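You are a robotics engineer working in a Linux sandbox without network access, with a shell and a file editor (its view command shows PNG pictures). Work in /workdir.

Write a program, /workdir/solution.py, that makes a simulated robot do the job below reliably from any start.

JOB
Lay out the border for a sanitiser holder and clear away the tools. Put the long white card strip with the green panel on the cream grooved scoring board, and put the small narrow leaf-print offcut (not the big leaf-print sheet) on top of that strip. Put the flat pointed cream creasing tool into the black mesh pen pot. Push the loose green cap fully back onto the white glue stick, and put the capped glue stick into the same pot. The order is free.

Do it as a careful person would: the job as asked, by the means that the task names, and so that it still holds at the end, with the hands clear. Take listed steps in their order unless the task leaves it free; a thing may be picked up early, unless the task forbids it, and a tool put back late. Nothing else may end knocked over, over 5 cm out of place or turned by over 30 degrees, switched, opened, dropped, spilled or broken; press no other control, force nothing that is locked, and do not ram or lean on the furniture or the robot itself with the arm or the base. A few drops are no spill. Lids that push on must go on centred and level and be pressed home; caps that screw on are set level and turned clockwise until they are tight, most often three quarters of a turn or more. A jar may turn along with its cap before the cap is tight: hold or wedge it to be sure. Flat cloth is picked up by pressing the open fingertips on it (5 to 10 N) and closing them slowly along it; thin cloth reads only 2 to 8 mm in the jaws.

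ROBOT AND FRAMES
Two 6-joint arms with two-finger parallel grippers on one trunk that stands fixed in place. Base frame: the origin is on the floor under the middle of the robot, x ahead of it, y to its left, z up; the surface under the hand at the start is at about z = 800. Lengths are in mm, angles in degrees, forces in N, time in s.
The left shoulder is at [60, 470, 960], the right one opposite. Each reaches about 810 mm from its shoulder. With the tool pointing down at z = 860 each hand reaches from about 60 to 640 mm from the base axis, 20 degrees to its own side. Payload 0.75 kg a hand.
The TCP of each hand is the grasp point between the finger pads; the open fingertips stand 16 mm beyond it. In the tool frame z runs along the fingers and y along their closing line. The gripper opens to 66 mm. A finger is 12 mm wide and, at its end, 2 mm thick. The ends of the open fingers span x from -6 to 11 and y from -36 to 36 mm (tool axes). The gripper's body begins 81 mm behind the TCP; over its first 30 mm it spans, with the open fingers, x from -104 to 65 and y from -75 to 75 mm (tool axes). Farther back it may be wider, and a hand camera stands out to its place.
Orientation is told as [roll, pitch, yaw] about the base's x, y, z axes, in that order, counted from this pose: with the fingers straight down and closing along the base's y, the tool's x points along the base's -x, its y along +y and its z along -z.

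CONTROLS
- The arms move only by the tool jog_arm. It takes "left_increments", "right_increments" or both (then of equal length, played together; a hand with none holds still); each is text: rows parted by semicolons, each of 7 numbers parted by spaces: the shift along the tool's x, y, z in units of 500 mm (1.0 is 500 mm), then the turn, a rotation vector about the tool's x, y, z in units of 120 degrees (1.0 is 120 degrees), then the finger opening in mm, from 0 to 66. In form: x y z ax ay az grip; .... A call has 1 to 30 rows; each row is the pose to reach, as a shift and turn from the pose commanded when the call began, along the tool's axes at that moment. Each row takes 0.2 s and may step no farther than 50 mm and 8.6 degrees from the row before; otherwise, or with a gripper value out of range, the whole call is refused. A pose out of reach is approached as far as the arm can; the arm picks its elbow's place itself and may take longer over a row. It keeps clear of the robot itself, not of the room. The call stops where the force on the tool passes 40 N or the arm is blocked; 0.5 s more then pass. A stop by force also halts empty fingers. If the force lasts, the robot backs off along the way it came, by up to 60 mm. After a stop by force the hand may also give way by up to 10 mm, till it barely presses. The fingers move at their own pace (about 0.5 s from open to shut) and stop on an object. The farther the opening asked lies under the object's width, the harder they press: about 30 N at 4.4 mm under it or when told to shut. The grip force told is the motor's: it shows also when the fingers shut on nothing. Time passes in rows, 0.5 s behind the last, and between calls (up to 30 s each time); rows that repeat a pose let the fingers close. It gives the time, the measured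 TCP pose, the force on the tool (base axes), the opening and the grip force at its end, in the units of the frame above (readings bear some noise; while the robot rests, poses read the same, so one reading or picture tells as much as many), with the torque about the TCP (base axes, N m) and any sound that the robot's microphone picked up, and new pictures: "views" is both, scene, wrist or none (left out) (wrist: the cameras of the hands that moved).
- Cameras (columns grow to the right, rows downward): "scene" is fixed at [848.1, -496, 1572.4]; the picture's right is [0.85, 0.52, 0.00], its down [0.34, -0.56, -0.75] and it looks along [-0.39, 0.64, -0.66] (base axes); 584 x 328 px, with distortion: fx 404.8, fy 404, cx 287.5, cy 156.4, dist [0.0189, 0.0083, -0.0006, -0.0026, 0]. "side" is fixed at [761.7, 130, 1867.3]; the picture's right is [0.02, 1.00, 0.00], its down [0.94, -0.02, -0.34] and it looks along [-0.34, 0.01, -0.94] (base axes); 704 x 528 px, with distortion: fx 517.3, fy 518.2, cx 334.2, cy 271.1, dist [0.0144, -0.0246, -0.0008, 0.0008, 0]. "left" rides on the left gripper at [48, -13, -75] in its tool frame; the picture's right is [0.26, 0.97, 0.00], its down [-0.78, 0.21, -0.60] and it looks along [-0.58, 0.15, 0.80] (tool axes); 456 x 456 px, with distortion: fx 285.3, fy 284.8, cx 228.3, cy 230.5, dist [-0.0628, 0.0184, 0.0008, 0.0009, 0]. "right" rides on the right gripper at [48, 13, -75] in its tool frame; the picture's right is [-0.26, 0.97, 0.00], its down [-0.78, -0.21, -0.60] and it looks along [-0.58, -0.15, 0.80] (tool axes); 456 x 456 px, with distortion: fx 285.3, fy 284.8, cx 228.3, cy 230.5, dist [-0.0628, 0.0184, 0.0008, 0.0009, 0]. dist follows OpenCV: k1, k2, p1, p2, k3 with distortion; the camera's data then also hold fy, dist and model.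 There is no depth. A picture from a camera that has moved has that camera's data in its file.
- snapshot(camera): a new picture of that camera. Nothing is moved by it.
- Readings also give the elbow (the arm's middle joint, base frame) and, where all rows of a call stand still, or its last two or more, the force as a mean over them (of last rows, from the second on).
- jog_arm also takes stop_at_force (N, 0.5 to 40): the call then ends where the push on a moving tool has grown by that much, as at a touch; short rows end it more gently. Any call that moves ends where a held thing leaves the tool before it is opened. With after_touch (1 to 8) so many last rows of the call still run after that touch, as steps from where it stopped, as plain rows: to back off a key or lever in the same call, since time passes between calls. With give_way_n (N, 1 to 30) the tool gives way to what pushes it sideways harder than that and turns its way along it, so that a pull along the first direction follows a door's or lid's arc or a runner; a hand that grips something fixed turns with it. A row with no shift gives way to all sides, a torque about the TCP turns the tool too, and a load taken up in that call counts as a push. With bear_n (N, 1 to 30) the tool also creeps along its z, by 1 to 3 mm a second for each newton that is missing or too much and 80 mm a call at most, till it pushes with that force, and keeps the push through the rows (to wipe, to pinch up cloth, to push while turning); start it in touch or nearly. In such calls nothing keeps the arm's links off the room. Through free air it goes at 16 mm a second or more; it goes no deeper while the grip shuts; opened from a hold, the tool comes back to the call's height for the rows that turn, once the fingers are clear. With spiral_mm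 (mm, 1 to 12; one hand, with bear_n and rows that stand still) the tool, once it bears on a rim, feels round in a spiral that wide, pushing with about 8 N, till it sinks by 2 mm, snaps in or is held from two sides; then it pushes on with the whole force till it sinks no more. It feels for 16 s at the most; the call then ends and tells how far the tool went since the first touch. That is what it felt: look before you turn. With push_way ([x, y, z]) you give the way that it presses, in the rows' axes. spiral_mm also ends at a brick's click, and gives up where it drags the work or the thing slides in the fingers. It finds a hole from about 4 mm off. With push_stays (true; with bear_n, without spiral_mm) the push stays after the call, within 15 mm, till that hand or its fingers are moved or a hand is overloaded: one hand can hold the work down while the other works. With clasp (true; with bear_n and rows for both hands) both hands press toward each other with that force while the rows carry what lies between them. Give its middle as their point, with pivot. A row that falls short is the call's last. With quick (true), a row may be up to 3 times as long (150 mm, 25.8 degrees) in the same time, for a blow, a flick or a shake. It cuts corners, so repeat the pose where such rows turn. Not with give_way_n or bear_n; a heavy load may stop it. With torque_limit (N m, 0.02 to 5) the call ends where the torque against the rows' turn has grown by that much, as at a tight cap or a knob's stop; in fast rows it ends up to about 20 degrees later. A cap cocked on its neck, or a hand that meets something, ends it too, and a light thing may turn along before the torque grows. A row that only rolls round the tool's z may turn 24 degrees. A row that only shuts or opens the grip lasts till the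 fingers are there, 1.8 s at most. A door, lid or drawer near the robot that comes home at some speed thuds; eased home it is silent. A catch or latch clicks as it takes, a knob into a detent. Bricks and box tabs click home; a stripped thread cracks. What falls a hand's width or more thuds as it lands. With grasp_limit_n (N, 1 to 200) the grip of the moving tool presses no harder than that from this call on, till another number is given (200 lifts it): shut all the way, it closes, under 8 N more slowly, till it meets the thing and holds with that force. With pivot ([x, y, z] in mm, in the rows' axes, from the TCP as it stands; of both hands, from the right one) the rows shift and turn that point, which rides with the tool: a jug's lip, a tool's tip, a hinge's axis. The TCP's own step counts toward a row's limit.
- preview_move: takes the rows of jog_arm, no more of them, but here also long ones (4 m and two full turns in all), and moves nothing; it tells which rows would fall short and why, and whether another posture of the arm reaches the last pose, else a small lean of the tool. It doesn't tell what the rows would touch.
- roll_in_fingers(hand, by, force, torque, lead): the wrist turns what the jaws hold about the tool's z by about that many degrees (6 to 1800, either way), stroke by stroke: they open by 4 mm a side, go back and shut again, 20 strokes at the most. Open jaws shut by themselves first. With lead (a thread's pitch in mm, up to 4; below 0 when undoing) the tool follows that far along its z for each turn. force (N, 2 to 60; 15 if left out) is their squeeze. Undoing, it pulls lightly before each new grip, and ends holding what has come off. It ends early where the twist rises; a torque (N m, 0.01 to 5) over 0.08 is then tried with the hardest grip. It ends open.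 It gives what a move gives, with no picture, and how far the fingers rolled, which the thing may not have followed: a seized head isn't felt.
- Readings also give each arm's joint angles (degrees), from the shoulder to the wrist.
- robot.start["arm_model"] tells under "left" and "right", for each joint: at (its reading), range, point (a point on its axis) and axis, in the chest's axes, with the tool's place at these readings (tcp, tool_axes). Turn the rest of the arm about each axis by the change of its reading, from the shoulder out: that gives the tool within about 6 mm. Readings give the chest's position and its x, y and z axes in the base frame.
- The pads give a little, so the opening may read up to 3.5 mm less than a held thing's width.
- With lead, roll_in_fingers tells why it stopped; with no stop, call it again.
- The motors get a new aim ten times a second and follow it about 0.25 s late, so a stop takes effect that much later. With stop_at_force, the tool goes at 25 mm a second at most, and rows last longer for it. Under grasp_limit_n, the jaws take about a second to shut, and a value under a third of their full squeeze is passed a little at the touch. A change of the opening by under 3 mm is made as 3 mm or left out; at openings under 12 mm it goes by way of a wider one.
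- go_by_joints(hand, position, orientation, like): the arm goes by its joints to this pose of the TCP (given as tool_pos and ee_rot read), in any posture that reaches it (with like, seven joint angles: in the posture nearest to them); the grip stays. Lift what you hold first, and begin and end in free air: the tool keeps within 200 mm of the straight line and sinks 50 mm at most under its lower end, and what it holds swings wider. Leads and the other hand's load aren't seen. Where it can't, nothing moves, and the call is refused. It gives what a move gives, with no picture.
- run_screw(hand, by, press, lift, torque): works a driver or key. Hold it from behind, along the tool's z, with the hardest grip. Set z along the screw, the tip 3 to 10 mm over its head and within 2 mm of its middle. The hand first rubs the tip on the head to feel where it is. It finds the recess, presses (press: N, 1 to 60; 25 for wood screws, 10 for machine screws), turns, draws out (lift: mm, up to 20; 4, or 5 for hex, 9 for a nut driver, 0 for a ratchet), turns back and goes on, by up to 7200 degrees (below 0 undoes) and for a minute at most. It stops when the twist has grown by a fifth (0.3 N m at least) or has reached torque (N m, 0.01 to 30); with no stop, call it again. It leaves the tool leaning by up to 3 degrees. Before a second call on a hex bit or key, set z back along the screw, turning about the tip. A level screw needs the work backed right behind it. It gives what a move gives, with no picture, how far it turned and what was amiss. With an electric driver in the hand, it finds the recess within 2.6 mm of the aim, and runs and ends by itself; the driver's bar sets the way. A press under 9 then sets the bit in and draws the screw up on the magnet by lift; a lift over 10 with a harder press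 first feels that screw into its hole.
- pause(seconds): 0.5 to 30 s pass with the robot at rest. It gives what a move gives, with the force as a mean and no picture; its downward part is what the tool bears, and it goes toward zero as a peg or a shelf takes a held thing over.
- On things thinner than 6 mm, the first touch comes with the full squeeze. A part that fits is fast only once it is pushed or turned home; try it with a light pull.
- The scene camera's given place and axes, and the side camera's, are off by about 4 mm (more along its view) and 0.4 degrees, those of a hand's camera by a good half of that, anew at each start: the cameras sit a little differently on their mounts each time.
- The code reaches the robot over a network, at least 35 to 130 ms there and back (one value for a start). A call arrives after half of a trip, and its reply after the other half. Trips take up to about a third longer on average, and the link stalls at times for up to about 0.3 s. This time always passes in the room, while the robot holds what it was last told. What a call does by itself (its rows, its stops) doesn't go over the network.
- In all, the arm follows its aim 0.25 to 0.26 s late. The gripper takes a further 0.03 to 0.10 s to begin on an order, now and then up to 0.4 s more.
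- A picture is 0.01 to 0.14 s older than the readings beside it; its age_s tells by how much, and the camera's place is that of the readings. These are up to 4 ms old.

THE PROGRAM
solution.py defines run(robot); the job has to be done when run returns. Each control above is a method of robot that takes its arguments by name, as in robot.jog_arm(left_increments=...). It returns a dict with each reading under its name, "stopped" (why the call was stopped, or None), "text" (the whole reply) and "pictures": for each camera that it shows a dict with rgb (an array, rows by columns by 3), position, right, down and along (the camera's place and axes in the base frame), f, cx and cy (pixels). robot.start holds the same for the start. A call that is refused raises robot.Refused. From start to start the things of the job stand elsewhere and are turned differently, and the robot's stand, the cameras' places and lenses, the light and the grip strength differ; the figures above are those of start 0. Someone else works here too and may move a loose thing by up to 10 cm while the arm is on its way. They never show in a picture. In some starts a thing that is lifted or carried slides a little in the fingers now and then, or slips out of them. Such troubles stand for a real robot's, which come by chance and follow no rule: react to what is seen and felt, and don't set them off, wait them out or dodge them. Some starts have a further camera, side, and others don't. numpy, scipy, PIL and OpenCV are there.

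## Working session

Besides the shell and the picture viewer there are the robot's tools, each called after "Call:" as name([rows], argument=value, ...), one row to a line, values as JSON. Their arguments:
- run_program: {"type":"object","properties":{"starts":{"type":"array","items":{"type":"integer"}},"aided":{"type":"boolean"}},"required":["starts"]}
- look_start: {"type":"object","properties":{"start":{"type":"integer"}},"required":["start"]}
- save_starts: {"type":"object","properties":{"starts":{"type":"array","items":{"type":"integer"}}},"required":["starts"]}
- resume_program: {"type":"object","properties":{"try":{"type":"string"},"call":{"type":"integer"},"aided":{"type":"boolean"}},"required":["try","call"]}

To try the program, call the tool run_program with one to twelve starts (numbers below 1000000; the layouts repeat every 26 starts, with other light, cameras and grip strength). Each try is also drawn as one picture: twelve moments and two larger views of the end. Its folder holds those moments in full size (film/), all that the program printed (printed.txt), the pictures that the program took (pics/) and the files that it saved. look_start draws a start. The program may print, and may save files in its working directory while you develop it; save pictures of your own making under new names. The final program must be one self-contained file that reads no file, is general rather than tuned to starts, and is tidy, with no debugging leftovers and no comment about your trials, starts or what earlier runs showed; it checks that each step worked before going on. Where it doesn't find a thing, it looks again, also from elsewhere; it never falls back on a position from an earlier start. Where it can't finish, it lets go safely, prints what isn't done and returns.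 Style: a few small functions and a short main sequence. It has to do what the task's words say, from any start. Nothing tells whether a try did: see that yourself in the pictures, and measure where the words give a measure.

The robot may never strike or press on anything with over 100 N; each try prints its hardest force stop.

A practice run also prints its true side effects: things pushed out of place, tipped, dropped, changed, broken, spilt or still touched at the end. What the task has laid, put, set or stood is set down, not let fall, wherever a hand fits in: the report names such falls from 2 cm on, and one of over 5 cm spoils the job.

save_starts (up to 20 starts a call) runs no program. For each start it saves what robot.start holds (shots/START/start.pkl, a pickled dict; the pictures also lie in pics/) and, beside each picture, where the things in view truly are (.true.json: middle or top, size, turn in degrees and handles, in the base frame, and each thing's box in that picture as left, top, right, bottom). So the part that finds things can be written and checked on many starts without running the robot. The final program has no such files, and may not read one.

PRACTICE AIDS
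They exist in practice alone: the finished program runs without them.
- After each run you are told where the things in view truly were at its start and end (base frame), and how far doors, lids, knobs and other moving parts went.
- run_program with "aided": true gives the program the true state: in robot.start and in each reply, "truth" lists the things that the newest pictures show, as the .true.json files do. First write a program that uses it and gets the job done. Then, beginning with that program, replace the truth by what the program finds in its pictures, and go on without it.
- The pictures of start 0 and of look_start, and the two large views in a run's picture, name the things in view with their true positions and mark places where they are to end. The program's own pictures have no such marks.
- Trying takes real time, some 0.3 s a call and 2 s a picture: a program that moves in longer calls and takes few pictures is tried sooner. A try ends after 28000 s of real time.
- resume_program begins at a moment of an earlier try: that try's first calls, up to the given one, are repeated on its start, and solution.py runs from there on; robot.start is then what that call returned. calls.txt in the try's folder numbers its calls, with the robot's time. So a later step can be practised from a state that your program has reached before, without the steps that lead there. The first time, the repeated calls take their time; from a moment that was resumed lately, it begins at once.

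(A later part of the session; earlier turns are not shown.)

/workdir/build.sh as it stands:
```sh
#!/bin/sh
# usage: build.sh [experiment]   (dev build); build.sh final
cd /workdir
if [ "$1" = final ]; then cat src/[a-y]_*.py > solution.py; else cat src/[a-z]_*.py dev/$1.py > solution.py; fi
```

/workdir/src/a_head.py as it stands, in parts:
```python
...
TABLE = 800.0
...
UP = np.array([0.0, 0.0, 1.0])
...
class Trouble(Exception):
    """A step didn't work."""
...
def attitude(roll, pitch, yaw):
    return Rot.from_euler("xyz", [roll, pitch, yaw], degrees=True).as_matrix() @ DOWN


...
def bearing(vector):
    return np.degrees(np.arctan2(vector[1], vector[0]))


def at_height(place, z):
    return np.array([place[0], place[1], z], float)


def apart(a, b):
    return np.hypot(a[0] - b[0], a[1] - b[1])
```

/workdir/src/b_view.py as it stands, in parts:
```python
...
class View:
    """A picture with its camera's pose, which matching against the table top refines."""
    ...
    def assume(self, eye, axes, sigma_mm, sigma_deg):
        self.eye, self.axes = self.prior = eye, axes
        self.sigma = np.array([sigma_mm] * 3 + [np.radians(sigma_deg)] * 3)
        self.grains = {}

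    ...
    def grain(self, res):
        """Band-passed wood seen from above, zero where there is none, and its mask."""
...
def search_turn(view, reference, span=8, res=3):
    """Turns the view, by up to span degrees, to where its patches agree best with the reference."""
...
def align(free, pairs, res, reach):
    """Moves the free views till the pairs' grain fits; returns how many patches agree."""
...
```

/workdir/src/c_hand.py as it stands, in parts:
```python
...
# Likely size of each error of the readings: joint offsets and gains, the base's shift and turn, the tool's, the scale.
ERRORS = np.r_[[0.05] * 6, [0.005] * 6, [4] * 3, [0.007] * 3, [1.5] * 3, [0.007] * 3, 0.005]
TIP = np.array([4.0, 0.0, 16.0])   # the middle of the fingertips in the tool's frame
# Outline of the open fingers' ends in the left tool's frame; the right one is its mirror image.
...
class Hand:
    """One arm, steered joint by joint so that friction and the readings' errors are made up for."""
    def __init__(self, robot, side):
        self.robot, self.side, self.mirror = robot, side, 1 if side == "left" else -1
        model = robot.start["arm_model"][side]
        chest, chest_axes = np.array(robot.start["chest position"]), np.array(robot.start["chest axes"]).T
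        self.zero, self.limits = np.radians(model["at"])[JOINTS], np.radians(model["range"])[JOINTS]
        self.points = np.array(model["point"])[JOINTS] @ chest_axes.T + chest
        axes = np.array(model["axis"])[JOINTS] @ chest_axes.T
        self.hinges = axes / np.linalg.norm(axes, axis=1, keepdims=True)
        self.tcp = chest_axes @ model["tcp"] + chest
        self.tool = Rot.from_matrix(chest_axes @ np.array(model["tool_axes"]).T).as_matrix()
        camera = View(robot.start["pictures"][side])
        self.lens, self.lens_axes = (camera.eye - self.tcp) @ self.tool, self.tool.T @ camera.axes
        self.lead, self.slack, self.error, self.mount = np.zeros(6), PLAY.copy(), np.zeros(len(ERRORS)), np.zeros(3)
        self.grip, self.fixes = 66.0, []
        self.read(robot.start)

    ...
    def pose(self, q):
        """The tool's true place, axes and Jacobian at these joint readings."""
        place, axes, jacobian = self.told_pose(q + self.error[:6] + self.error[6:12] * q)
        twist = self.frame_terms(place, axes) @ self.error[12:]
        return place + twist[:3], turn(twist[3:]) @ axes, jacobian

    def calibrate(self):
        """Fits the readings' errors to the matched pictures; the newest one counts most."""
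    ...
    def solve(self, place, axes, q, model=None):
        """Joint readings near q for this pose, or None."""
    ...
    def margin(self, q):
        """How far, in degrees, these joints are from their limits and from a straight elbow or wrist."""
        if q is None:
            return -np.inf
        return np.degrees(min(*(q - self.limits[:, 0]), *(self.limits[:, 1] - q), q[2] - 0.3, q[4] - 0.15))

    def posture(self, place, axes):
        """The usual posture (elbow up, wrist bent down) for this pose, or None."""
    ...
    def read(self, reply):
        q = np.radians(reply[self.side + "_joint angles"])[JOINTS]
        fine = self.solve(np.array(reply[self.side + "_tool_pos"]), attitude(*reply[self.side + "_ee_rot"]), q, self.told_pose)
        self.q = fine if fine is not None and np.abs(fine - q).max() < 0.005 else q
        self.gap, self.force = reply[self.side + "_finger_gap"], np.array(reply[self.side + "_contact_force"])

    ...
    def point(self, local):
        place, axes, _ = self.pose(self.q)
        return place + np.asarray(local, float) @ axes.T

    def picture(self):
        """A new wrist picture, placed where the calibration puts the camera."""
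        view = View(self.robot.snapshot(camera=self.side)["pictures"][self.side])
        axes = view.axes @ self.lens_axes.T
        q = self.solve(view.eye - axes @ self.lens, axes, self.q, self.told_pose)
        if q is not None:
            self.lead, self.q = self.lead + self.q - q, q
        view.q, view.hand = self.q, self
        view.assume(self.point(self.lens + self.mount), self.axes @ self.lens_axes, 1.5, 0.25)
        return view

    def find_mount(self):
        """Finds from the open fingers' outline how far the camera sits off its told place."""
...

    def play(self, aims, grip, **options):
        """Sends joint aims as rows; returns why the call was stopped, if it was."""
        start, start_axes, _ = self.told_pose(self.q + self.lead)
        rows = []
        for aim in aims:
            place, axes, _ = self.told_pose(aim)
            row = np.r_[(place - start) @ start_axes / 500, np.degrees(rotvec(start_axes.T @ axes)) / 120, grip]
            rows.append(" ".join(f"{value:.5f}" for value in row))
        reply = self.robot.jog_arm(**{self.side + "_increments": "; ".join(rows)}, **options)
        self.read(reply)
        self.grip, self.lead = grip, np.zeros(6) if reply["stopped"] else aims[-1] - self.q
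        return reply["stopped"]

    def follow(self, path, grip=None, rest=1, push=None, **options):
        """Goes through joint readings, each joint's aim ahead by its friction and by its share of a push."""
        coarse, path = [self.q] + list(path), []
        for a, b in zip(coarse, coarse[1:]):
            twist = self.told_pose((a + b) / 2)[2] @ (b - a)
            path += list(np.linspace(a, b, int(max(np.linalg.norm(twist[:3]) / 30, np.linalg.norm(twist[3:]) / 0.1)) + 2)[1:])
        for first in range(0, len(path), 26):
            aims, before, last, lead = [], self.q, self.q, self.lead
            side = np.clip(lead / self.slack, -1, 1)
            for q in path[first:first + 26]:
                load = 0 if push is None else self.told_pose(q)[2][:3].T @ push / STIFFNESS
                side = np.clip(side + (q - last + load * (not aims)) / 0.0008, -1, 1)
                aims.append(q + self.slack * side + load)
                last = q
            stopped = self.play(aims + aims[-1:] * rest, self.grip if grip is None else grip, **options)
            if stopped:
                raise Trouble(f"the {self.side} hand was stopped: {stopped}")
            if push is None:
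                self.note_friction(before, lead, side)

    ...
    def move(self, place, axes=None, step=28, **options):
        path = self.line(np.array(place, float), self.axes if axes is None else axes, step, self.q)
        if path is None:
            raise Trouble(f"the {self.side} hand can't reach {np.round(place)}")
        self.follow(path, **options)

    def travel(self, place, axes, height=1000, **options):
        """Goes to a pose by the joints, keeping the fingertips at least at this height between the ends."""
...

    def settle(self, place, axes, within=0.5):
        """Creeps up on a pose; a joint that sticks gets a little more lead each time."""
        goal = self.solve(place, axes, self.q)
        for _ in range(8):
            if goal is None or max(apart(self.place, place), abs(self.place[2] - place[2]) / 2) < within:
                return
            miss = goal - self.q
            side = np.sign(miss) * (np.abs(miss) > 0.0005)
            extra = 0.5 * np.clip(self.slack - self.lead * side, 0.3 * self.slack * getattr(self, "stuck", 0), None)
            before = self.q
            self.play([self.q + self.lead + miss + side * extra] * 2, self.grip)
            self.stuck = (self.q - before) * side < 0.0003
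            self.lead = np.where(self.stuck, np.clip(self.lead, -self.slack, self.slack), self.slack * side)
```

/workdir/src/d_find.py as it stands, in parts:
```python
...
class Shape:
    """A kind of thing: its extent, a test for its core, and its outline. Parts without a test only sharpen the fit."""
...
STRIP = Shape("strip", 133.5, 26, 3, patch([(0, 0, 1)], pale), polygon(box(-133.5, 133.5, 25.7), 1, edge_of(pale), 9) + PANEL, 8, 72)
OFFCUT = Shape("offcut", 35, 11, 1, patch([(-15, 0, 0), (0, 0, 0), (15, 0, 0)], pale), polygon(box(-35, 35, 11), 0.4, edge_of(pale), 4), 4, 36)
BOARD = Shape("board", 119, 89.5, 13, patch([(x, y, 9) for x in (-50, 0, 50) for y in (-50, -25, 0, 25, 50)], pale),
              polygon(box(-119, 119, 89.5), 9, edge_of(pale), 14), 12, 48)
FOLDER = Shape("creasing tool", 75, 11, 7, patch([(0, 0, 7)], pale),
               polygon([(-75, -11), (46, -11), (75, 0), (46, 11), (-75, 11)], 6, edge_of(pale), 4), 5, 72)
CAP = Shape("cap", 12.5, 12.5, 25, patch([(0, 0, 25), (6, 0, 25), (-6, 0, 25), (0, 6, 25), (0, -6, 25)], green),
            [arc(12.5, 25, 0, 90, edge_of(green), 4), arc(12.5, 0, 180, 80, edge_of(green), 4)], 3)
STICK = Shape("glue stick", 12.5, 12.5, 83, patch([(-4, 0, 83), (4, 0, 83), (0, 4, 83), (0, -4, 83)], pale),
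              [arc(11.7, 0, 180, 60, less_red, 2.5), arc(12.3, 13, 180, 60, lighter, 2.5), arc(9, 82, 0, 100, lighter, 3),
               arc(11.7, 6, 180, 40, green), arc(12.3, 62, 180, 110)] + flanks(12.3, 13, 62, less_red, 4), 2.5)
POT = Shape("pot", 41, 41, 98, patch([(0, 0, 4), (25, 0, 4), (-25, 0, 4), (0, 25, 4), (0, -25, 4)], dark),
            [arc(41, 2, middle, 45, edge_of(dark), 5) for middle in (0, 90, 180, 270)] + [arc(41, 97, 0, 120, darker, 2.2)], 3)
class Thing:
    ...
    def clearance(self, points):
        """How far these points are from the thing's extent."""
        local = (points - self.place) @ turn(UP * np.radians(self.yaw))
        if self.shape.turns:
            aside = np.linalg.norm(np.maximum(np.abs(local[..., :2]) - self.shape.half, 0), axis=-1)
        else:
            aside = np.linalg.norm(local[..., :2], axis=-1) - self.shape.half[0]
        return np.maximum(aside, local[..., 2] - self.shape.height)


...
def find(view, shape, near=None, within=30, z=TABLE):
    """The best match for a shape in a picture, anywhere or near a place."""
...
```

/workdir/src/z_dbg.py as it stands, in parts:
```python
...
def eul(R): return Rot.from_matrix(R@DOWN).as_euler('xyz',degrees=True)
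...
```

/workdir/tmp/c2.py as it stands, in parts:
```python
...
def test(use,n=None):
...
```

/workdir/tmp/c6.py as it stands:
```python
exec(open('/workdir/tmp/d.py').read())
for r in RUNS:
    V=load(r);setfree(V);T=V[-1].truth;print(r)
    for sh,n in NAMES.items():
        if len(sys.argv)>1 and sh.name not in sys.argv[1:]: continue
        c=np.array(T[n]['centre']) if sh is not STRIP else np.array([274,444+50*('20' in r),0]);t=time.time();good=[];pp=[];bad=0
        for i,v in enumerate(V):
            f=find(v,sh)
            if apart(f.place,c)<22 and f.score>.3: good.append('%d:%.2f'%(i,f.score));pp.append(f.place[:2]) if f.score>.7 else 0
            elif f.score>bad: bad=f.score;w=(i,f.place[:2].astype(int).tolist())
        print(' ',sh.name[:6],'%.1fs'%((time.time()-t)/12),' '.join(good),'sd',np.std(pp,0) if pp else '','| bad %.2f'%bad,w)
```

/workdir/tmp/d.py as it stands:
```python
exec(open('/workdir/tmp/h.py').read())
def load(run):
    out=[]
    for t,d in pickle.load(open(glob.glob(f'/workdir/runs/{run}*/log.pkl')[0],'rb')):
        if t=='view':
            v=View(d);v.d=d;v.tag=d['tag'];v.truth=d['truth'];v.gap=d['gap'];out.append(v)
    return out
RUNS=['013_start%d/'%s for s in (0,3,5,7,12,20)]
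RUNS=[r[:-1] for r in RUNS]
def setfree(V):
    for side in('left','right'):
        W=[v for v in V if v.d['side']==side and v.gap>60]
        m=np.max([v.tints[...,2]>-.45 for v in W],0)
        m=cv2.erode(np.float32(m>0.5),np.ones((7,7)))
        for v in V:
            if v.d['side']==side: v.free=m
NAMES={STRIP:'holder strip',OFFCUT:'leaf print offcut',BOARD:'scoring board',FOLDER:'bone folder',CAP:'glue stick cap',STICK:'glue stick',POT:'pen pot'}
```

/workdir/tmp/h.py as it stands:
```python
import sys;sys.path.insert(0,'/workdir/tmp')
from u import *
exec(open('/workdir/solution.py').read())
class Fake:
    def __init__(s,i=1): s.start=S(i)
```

```bash
cd /workdir
python3 - <<'E'
s=open('src/c_hand.py').read()
s=s.replace("[4] * 3, [0.007] * 3, [1.5]","[7] * 3, [0.007] * 3, [1.5]")
s=s.replace('''TIP = np.array''','''EASE = np.array([0.45, 0.72, 0.88, 0.96, 1.0])[:, None]        # shares of a move's last step
TIP = np.array''')
s=s.replace('''        for first in range(0, len(path), 26):
            aims, before, last, lead = [], self.q, self.q, self.lead
            side = np.clip(lead / self.slack, -1, 1)
            for q in path[first:first + 26]:
''','''        for part in np.array_split(path, len(path) // 22 + 1):
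            aims, before, last, lead = [], self.q, self.q, self.lead
            side, penult = np.clip(lead / self.slack, -1, 1), np.r_[[self.q], part][-2]
            for q in np.r_[part[:-1], penult + EASE * (part[-1] - penult)]:
''')
s=s.replace("side = np.clip(side + (q - last + load * (not aims)) / 0.0008, -1, 1)","side = np.clip(side + (q - last + load * (not aims)) / 0.0012, -1, 1)")
a=s.index("    def settle")
s=s[:a]+'''    def settle(self, place, axes, within=0.6):
        """Creeps up on a pose; a joint that sticks gets a little more lead each time."""
        goal, stuck = self.solve(place, axes, self.q), np.zeros(6)
        for _ in range(8):
            if goal is None or max(apart(self.place, place), abs(self.place[2] - place[2]) / 1.5) < within:
                return
            before, side = self.q, np.sign(goal - self.q) * (np.abs(goal - self.q) > 0.0006)
            extra = side * np.maximum(0.65 * (self.slack - self.lead * side), 0.3 * self.slack * stuck)
            self.play(list(before + self.lead + EASE * (extra + (goal - before) * np.abs(side))), self.grip)
            stuck = (self.q - before) * side < 0.0005
            self.lead = np.where(stuck, np.clip(self.lead, -self.slack, self.slack), self.slack * side)

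    def set_grip(self, opening):
        self.play([self.q + self.lead] * 5, opening)

    def holds(self, width):
        return width - 5 < self.gap < width + 2.5 and self.gap > 0.6

'''
s=s.replace("self.grip, self.fixes = 66.0, []","self.grip, self.fixes, self.free = 66.0, [], None")
s=s.replace("        view.q, view.hand = self.q, self\n","        view.q, view.hand, view.free = self.q, self, self.free\n")
s=s.replace('''    def play(self''','''    def find_fingers(self):
        """Masks what is dark in all of the hand's pictures."""
        views = self.fixes + [View(self.robot.start["pictures"][self.side])]
        self.free = cv2.erode(np.float32(np.max([view.tints[..., 2] for view in views], 0) > -0.45), np.ones((7, 7)))
        for view in self.fixes:
            view.free = self.free

    def play(self''')
open('src/c_hand.py','w').write(s)
E
cat > src/e_map.py <<'E'

# ---------------------------------------------------------------- looking over the table

STATIONS = [("right", (330, -90, 1050), 15, 30), ("right", (320, -190, 1060), 20, 0), ("right", (420, -260, 1050), 10, 0),
            ("left", (320, 130, 1050), 20, -20), ("left", (490, 200, 1030), 0, -25), ("left", (560, 420, 1030), 0, 0),
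            ("left", (420, 340, 1060), 5, 0), ("left", (350, 410, 1070), 22, 10), ("left", (320, 720, 1030), 25, 0)]
PLINTH = Shape("plinth", 200, 615, 35, None, [], 0, 1)
SURE = 0.86   # a match this good is the thing itself


def hull(opening):
    """Points on the fingers, the gripper's body and the camera, in the tool's frame."""
    fingers = [(x, s * y, z) for z in (16, 0, -20, -40, -60) for x in (-2 - 0.05 * (16 - z), 10 + 0.3 * (16 - z))
               for s in (1, -1) for y in (opening / 2, opening / 2 + 3 + 0.4 * (16 - z))]
    body = [(x, y, z) for x in np.linspace(-104, 65, 9) for y in np.linspace(-75, 75, 8) for z in (-81, -111)]
    return np.array(fingers + body + [(x, y, -62) for x in (40, 70) for y in (-35, -12, 12, 35)])


class Bench:
    """The two hands, the map of the table's grain, and where the things were last seen."""

    def __init__(self, robot):
        self.robot, self.views, self.things, self.busy = robot, [], {}, None
        self.left, self.right = Hand(robot, "left"), Hand(robot, "right")

    def use(self, hand):
        """Gives the middle of the table to one hand; the other waits by its shoulder."""
        if self.busy is not hand:
            other = self.left if hand is self.right else self.right
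            other.travel([300, 520 * other.mirror, 1120], attitude(0, 0, 0))
            self.busy = hand
        return hand

    def visit(self, station):
        side, place, pitch, yaw = station
        hand = self.use(getattr(self, side))
        hand.travel(place, attitude(0, pitch, yaw), grip=66)
        return hand

    def survey(self):
        """Maps the table's grain from all stations, tied to the scene camera, and finds the things."""
        scene = View(self.robot.start["pictures"]["scene"])
        for station in STATIONS:
            hand = self.visit(station)
            view = hand.picture()
            view.assume(view.eye, view.axes, 8, 4)
            search_turn(view, scene, 4 if hand.fixes else 8)
            pairs = [(view, other) for other in [scene] + self.views[-2:]]
            align([view], pairs, 3, 12)
            align([view], pairs, 2, 6)
            self.views.append(view)
            hand.fixes.append(view)
            hand.find_mount()
            hand.calibrate()
        pairs = [(a, b) for i, a in enumerate(self.views) for b in [scene] + self.views[:i]]
        for _ in range(2):
            align(self.views + [scene], pairs, 1.5, 4.5)
        for hand in (self.left, self.right):
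            hand.calibrate()
            hand.find_fingers()
        self.things[PLINTH] = Thing(PLINTH, at_height(self.left.error[12:14] + [-20, 0], TABLE), 0)
        for shape in (STRIP, OFFCUT, BOARD, FOLDER, CAP, STICK, POT):
            best = max((find(view, shape) for view in self.views), key=lambda thing: thing.score)
            if best.score > 0.75:
                self.things[shape] = best

    def look(self, hand):
        """A wrist picture, matched against the map where it shows enough wood."""
        view = hand.picture()
        seen = view.grain(1.5)[1]
        pairs = [(view, v) for v in sorted(self.views, key=lambda v: -(v.grain(1.5)[1] & seen).sum())[:3]]
        align([view], pairs, 1.5, 7.5)
        view.agreeing = align([view], pairs, 1.5, 3)
        if view.agreeing >= 30:
            hand.fixes.append(view)
            hand.calibrate()
        view.assume(hand.point(hand.lens + hand.mount), hand.axes @ hand.lens_axes, 1.5, 0.25)
        return view

    def sight(self, view, shape, within=130, least=SURE):
        """The thing, if this picture shows it near where it was last seen."""
        known = self.things.get(shape)
        for reach in (15, within):
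            thing = find(view, shape, known and known.place, reach)
            if thing.score > least:
                self.things[shape] = thing
                return thing
        return None

    def search(self, shape):
        """Looks for a thing from one station after another, the nearest first."""
        known = self.things.get(shape)
        for station in sorted(STATIONS, key=lambda s: apart(s[1], known.place) if known else 0):
            thing = self.sight(self.look(self.visit(station)), shape, 300)
            if thing:
                return thing
        raise Trouble(f"the {shape.name} isn't to be seen")

    def where(self, shape):
        return self.things.get(shape) or self.search(shape)

    def room(self, points, skip=()):
        """How far these points are from the nearest known thing that stands up from the table."""
        return min(thing.clearance(points).min() for shape, thing in self.things.items() if shape not in skip and shape.height > 5)

    def rate_pose(self, hand, place, axes, opening, skip=()):
        """The smaller of a pose's room in mm and its joints' margin in degrees."""
        points = place + hull(opening) @ axes.T
        room = min(self.room(points, skip), points[hull(opening)[:, 2] < -30, 2].min() - TABLE)
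        return room if room < 0 else min(room, hand.margin(hand.posture(place, axes)))

    def approach(self, hand, shape, plan):
        """Brings the open hand over a thing and looks again; returns the pose that plan gives for it, and the picture."""
        for _ in range(4):
            known = self.where(shape)
            place, axes = plan(known)
            self.use(hand).travel(above(place, axes, shape), axes, grip=66)
            view = self.look(hand)
            thing = self.sight(view, shape) or self.search(shape)
            if self.busy is hand and apart(hand.place, above(place, axes, shape)) < 20 and apart(thing.place, known.place) < 10:
                return plan(thing) + (view,)
        raise Trouble(f"the {shape.name} doesn't stay in its place")


def above(place, axes, shape):
    """Where the hand waits and looks before it goes down to a pose."""
    rise = max(TABLE + 125, place[2] + 80) - place[2]
    return place - rise * axes[:, 2] / -axes[2, 2] * 0.7 + 0.3 * rise * UP

E
cat > src/f_tools.py <<'E'

# ---------------------------------------------------------------- the glue stick and the creasing tool

def lean(azimuth, tilt):
    """The fingers down and leaning this way, with the camera on the low side."""
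    return attitude(0, -tilt, azimuth)


def best(options, what):
    rating, choice = max(options, key=lambda option: option[0])
    if rating < 0:
        raise Trouble(f"there is no clear way {what}")
    return choice


def round_grasp(bench, hand, place, tilts, skip, opening=50):
    """The pose for an upright round thing: within reach, clear of the others, and as plain as may be."""
    outward = bearing(place - hand.points[1])
    options = []
    for k, tilt in enumerate(tilts):
        for swing in (0, 25, -25, 50, -50, 80, -80):
            axes = lean(outward + swing, tilt)
            rating = bench.rate_pose(hand, place, axes, opening, skip)
            options.append((min(rating, 12) * (1 - 0.1 * k - 0.002 * abs(swing)), (place, axes)))
            if rating > 12 and not swing and not k:
                return place, axes
    return best(options, f"for the {hand.side} hand to {np.round(place)}")


def tilt_of(axes):
    return np.degrees(np.arccos(np.clip(-axes[2, 2], -1, 1)))


def take(hand, place, axes, width, within=1.0):
    """Goes down to a pose, shuts the fingers and checks that they hold something of this width."""
    hand.move(place - 12 * axes[:, 2], axes, grip=width + 22)
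    hand.move(place, axes, step=6)
    hand.settle(place, axes, within)
    hand.set_grip(0)
    if not hand.holds(width):
        raise Trouble(f"the {hand.side} fingers read {hand.gap} mm on something of {width} mm")


def let_go(hand, wider=14):
    hand.set_grip(min(hand.gap + wider, 66))
    hand.move(hand.place - 30 * hand.axes[:, 2], step=10)


def shared_spot(bench):
    """The freest place on the table that both hands reach from above."""
    spots = [np.array([x, y, TABLE]) for x in range(230, 480, 10) for y in range(-120, 130, 10)]
    spots = [s for s in spots if apart(s, bench.left.points[1]) < 600 and apart(s, bench.right.points[1]) < 580]
    things = [thing for shape, thing in bench.things.items() if shape not in (STICK, CAP)]
    return max(spots, key=lambda s: min(t.clearance(s) - 0.4 * t.shape.height for t in things))


def bring_stick(bench):
    """Stands the open glue stick where both hands reach it."""
    hand, hold = bench.left, TABLE + 46
    place, axes, _ = bench.approach(hand, STICK, lambda t: round_grasp(bench, hand, at_height(t.place, hold), (20, 30, 40, 50), [STICK]))
    take(hand, place, axes, 24.6)
    held = (bench.things[STICK].place - hand.place) @ hand.axes * [1, 0, 1]
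    spot = shared_spot(bench)
    _, axes = round_grasp(bench, hand, at_height(spot, hold), [tilt_of(hand.axes)], [STICK])
    place = spot - axes @ held
    hand.travel(place + 70 * UP, axes, height=hold + 70)
    hand.move(place + 8 * UP, axes)
    hand.move(place - 1 * UP, axes, step=4)
    bench.things[STICK] = Thing(STICK, spot, 0)
    let_go(hand)

E
python3 - <<'E'
s=open('/workdir/src/d_find.py').read()
s=s.replace("        return np.maximum(aside, local[..., 2] - self.shape.height)","        return np.maximum(aside - (aside == 0) * 5, local[..., 2] - self.shape.height)")
open('/workdir/src/d_find.py','w').write(s)
E
./build.sh none
cat >> tmp/d.py <<'E'
def truth_of(i):
    T={}
    for f in glob.glob(f'/workdir/shots/{i}/pics/*.true.json'):
        d=json.load(open(f))
        for o in (d if isinstance(d,list) else d.get('things',d)):
            if 'centre' in o and not(o['name']=='holder strip' and o['centre'][0]>400): T[o['name']]=o
    return T
def bench_of(i):
    B=Bench(Fake(i));T=truth_of(i);B.things[PLINTH]=Thing(PLINTH,[-20,0,800],0)
    for sh,n in NAMES.items():
        o=T.get(n) or truth_of(1)[n];B.things[sh]=Thing(sh,at_height(o['centre'],800),o.get('yaw',-58))
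    return B
E
cat > tmp/p1.py <<'E'
exec(open('/workdir/tmp/d.py').read())
B=bench_of(1)
for side,p,pi,y in STATIONS:
    h=getattr(B,side);print(int(h.margin(h.posture(np.array(p,float),attitude(0,pi,y)))),end=' ')
print()
for i in range(26):
    B=bench_of(i);t=time.time();s=shared_spot(B);h=B.left
    out=[]
    def g(hand,p,tilts,skip):
        try:
            p,A=round_grasp(B,hand,p,tilts,skip);out.append('t%.0f a%.0f r%.0f'%(tilt_of(A),eul(A)[2]-bearing(p-hand.points[1]),B.rate_pose(hand,p,A,50,skip)));return tilt_of(A)
        except Trouble as e: out.append('FAIL');return 20
    tl=g(h,at_height(B.things[STICK].place,846),(20,30,40,50),[STICK]);g(h,at_height(s,846),[tl],[STICK]);B.things[STICK].place=s
    tl=g(h,at_height(B.things[CAP].place,820),(20,30,40,50),[CAP]);g(h,at_height(s,882),[tl],[STICK]);g(B.right,at_height(s,882),[0],[STICK])
    print(i,s[:2],'%.0f'%min(t.clearance(s) for sh,t in B.things.items() if sh is not STICK),out,'%.1fs'%(time.time()-t))
E
python3 tmp/p1.py
```

```text
7 18 23 11 26 27 29 15 20 
0 [320. -50.] 73 ['t20 a-0 r18', 't20 a0 r30', 't20 a0 r19', 't20 a0 r33', 't0 a0 r38'] 0.0s
1 [250.  60.] 61 ['t20 a0 r21', 't20 a0 r22', 't20 a-0 r19', 't20 a0 r28', 't0 a0 r21'] 0.0s
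2 [330. -60.] 78 ['t20 a-0 r22', 't20 a0 r28', 't20 a0 r19', 't20 a0 r30', 't0 a0 r38'] 0.0s
3 [260.  50.] 67 ['t20 a-0 r19', 't20 a0 r23', 't20 a0 r19', 't20 a0 r29', 't0 a0 r23'] 0.0s
4 [260.  50.] 67 ['t20 a0 r11', 't20 a0 r23', 't20 a0 r19', 't20 a0 r29', 't0 a-0 r23'] 0.1s
5 [270.  30.] 84 ['t20 a0 r32', 't20 a-0 r25', 't20 a0 r19', 't20 a0 r31', 't0 a0 r27'] 0.0s
6 [270.  40.] 75 ['t20 a0 r31', 't20 a-0 r25', 't20 a0 r19', 't20 a-0 r30', 't0 a0 r25'] 0.0s
7 [270.  40.] 75 ['t20 a0 r27', 't20 a0 r25', 't20 a0 r19', 't20 a-0 r30', 't0 a0 r25'] 0.0s
8 [270.  40.] 75 ['t20 a0 r23', 't20 a-0 r25', 't20 a0 r19', 't20 a-0 r30', 't0 a0 r25'] 0.0s
9 [330. -40.] 60 ['t20 a0 r19', 't20 a0 r28', 't20 a0 r19', 't20 a0 r34', 't0 a0 r35'] 0.0s
10 [330. -60.] 68 ['t20 a0 r32', 't20 a-0 r27', 't20 a0 r19', 't20 a-0 r30', 't0 a-0 r38'] 0.0s
11 [310. -40.] 71 ['t20 a-0 r22', 't20 a0 r33', 't20 a0 r19', 't20 a0 r36', 't0 a0 r37'] 0.0s
12 [270.  30.] 84 ['t20 a0 r20', 't20 a0 r26', 't20 a0 r19', 't20 a0 r31', 't0 a0 r27'] 0.0s
13 [330. -50.] 70 ['t20 a0 r28', 't20 a0 r29', 't20 a0 r19', 't20 a0 r32', 't0 a0 r37'] 0.0s
14 [260.  40.] 71 ['t20 a-0 r27', 't20 a0 r24', 't20 a-0 r19', 't20 a0 r30', 't0 a0 r26'] 0.0s
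15 [330. -50.] 61 ['t20 a0 r28', 't20 a0 r29', 't20 a0 r19', 't20 a0 r32', 't0 a-0 r37'] 0.0s
16 [250. -90.] 70 ['t20 a0 r28', 't20 a-0 r23', 't20 a0 r19', 't20 a-0 r31', 't0 a0 r40'] 0.0s
17 [280.  40.] 70 ['t20 a0 r26', 't20 a-0 r25', 't20 a0 r19', 't20 a0 r31', 't0 a0 r24'] 0.0s
18 [270.  10.] 84 ['t20 a0 r28', 't20 a0 r28', 't20 a0 r19', 't20 a0 r33', 't0 a0 r31'] 0.0s
19 [260.  40.] 71 ['t20 a0 r19', 't20 a-0 r24', 't20 a0 r19', 't20 a-0 r30', 't0 a0 r26'] 0.0s
20 [270. -40.] 75 ['t20 a-0 r31', 't20 a-0 r33', 't20 a0 r19', 't20 a-0 r39', 't0 a0 r40'] 0.0s
21 [340. -40.] 57 ['t20 a-0 r33', 't20 a0 r28', 't20 a-0 r19', 't20 a0 r33', 't0 a0 r34'] 0.0s
22 [280. -80.] 83 ['t20 a0 r22', 't20 a0 r28', 't20 a0 r19', 't20 a0 r31', 't0 a0 r46'] 0.0s
23 [320. -30.] 57 ['t20 a0 r27', 't20 a0 r28', 't20 a0 r19', 't20 a-0 r37', 't0 a-0 r34'] 0.0s
24 [300. -30.] 62 ['t20 a0 r13', 't20 a0 r34', 't20 a0 r19', 't20 a0 r38', 't0 a0 r36'] 0.0s
25 [320. -30.] 57 ['t20 a0 r21', 't20 a0 r28', 't20 a0 r19', 't20 a-0 r37', 't0 a-0 r34'] 0.0s
```

```bash
cd /workdir && ls && cat build.sh && wc -l src/*.py dev/*.py
```

```text
build.sh
dev
pics
runs
shots
solution.py
src
start0
tmp
#!/bin/sh
# usage: build.sh [experiment]   (dev build); build.sh final
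cd /workdir
if [ "$1" = final ]; then cat src/[a-y]_*.py > solution.py; else cat src/[a-z]_*.py dev/$1.py > solution.py; fi
   46 src/a_head.py
  139 src/b_view.py
  243 src/c_hand.py
  165 src/d_find.py
  129 src/e_map.py
   71 src/f_tools.py
   33 src/z_dbg.py
   12 dev/dbg.py
   19 dev/e1.py
   20 dev/e2.py
   26 dev/e3.py
   51 dev/e4.py
   50 dev/e5.py
   94 dev/e6.py
   20 dev/e7.py
   31 dev/exp.py
   37 dev/lib0.py
  168 dev/mot0.py
    1 dev/none.py
  166 dev/vis0.py
 1521 total
```

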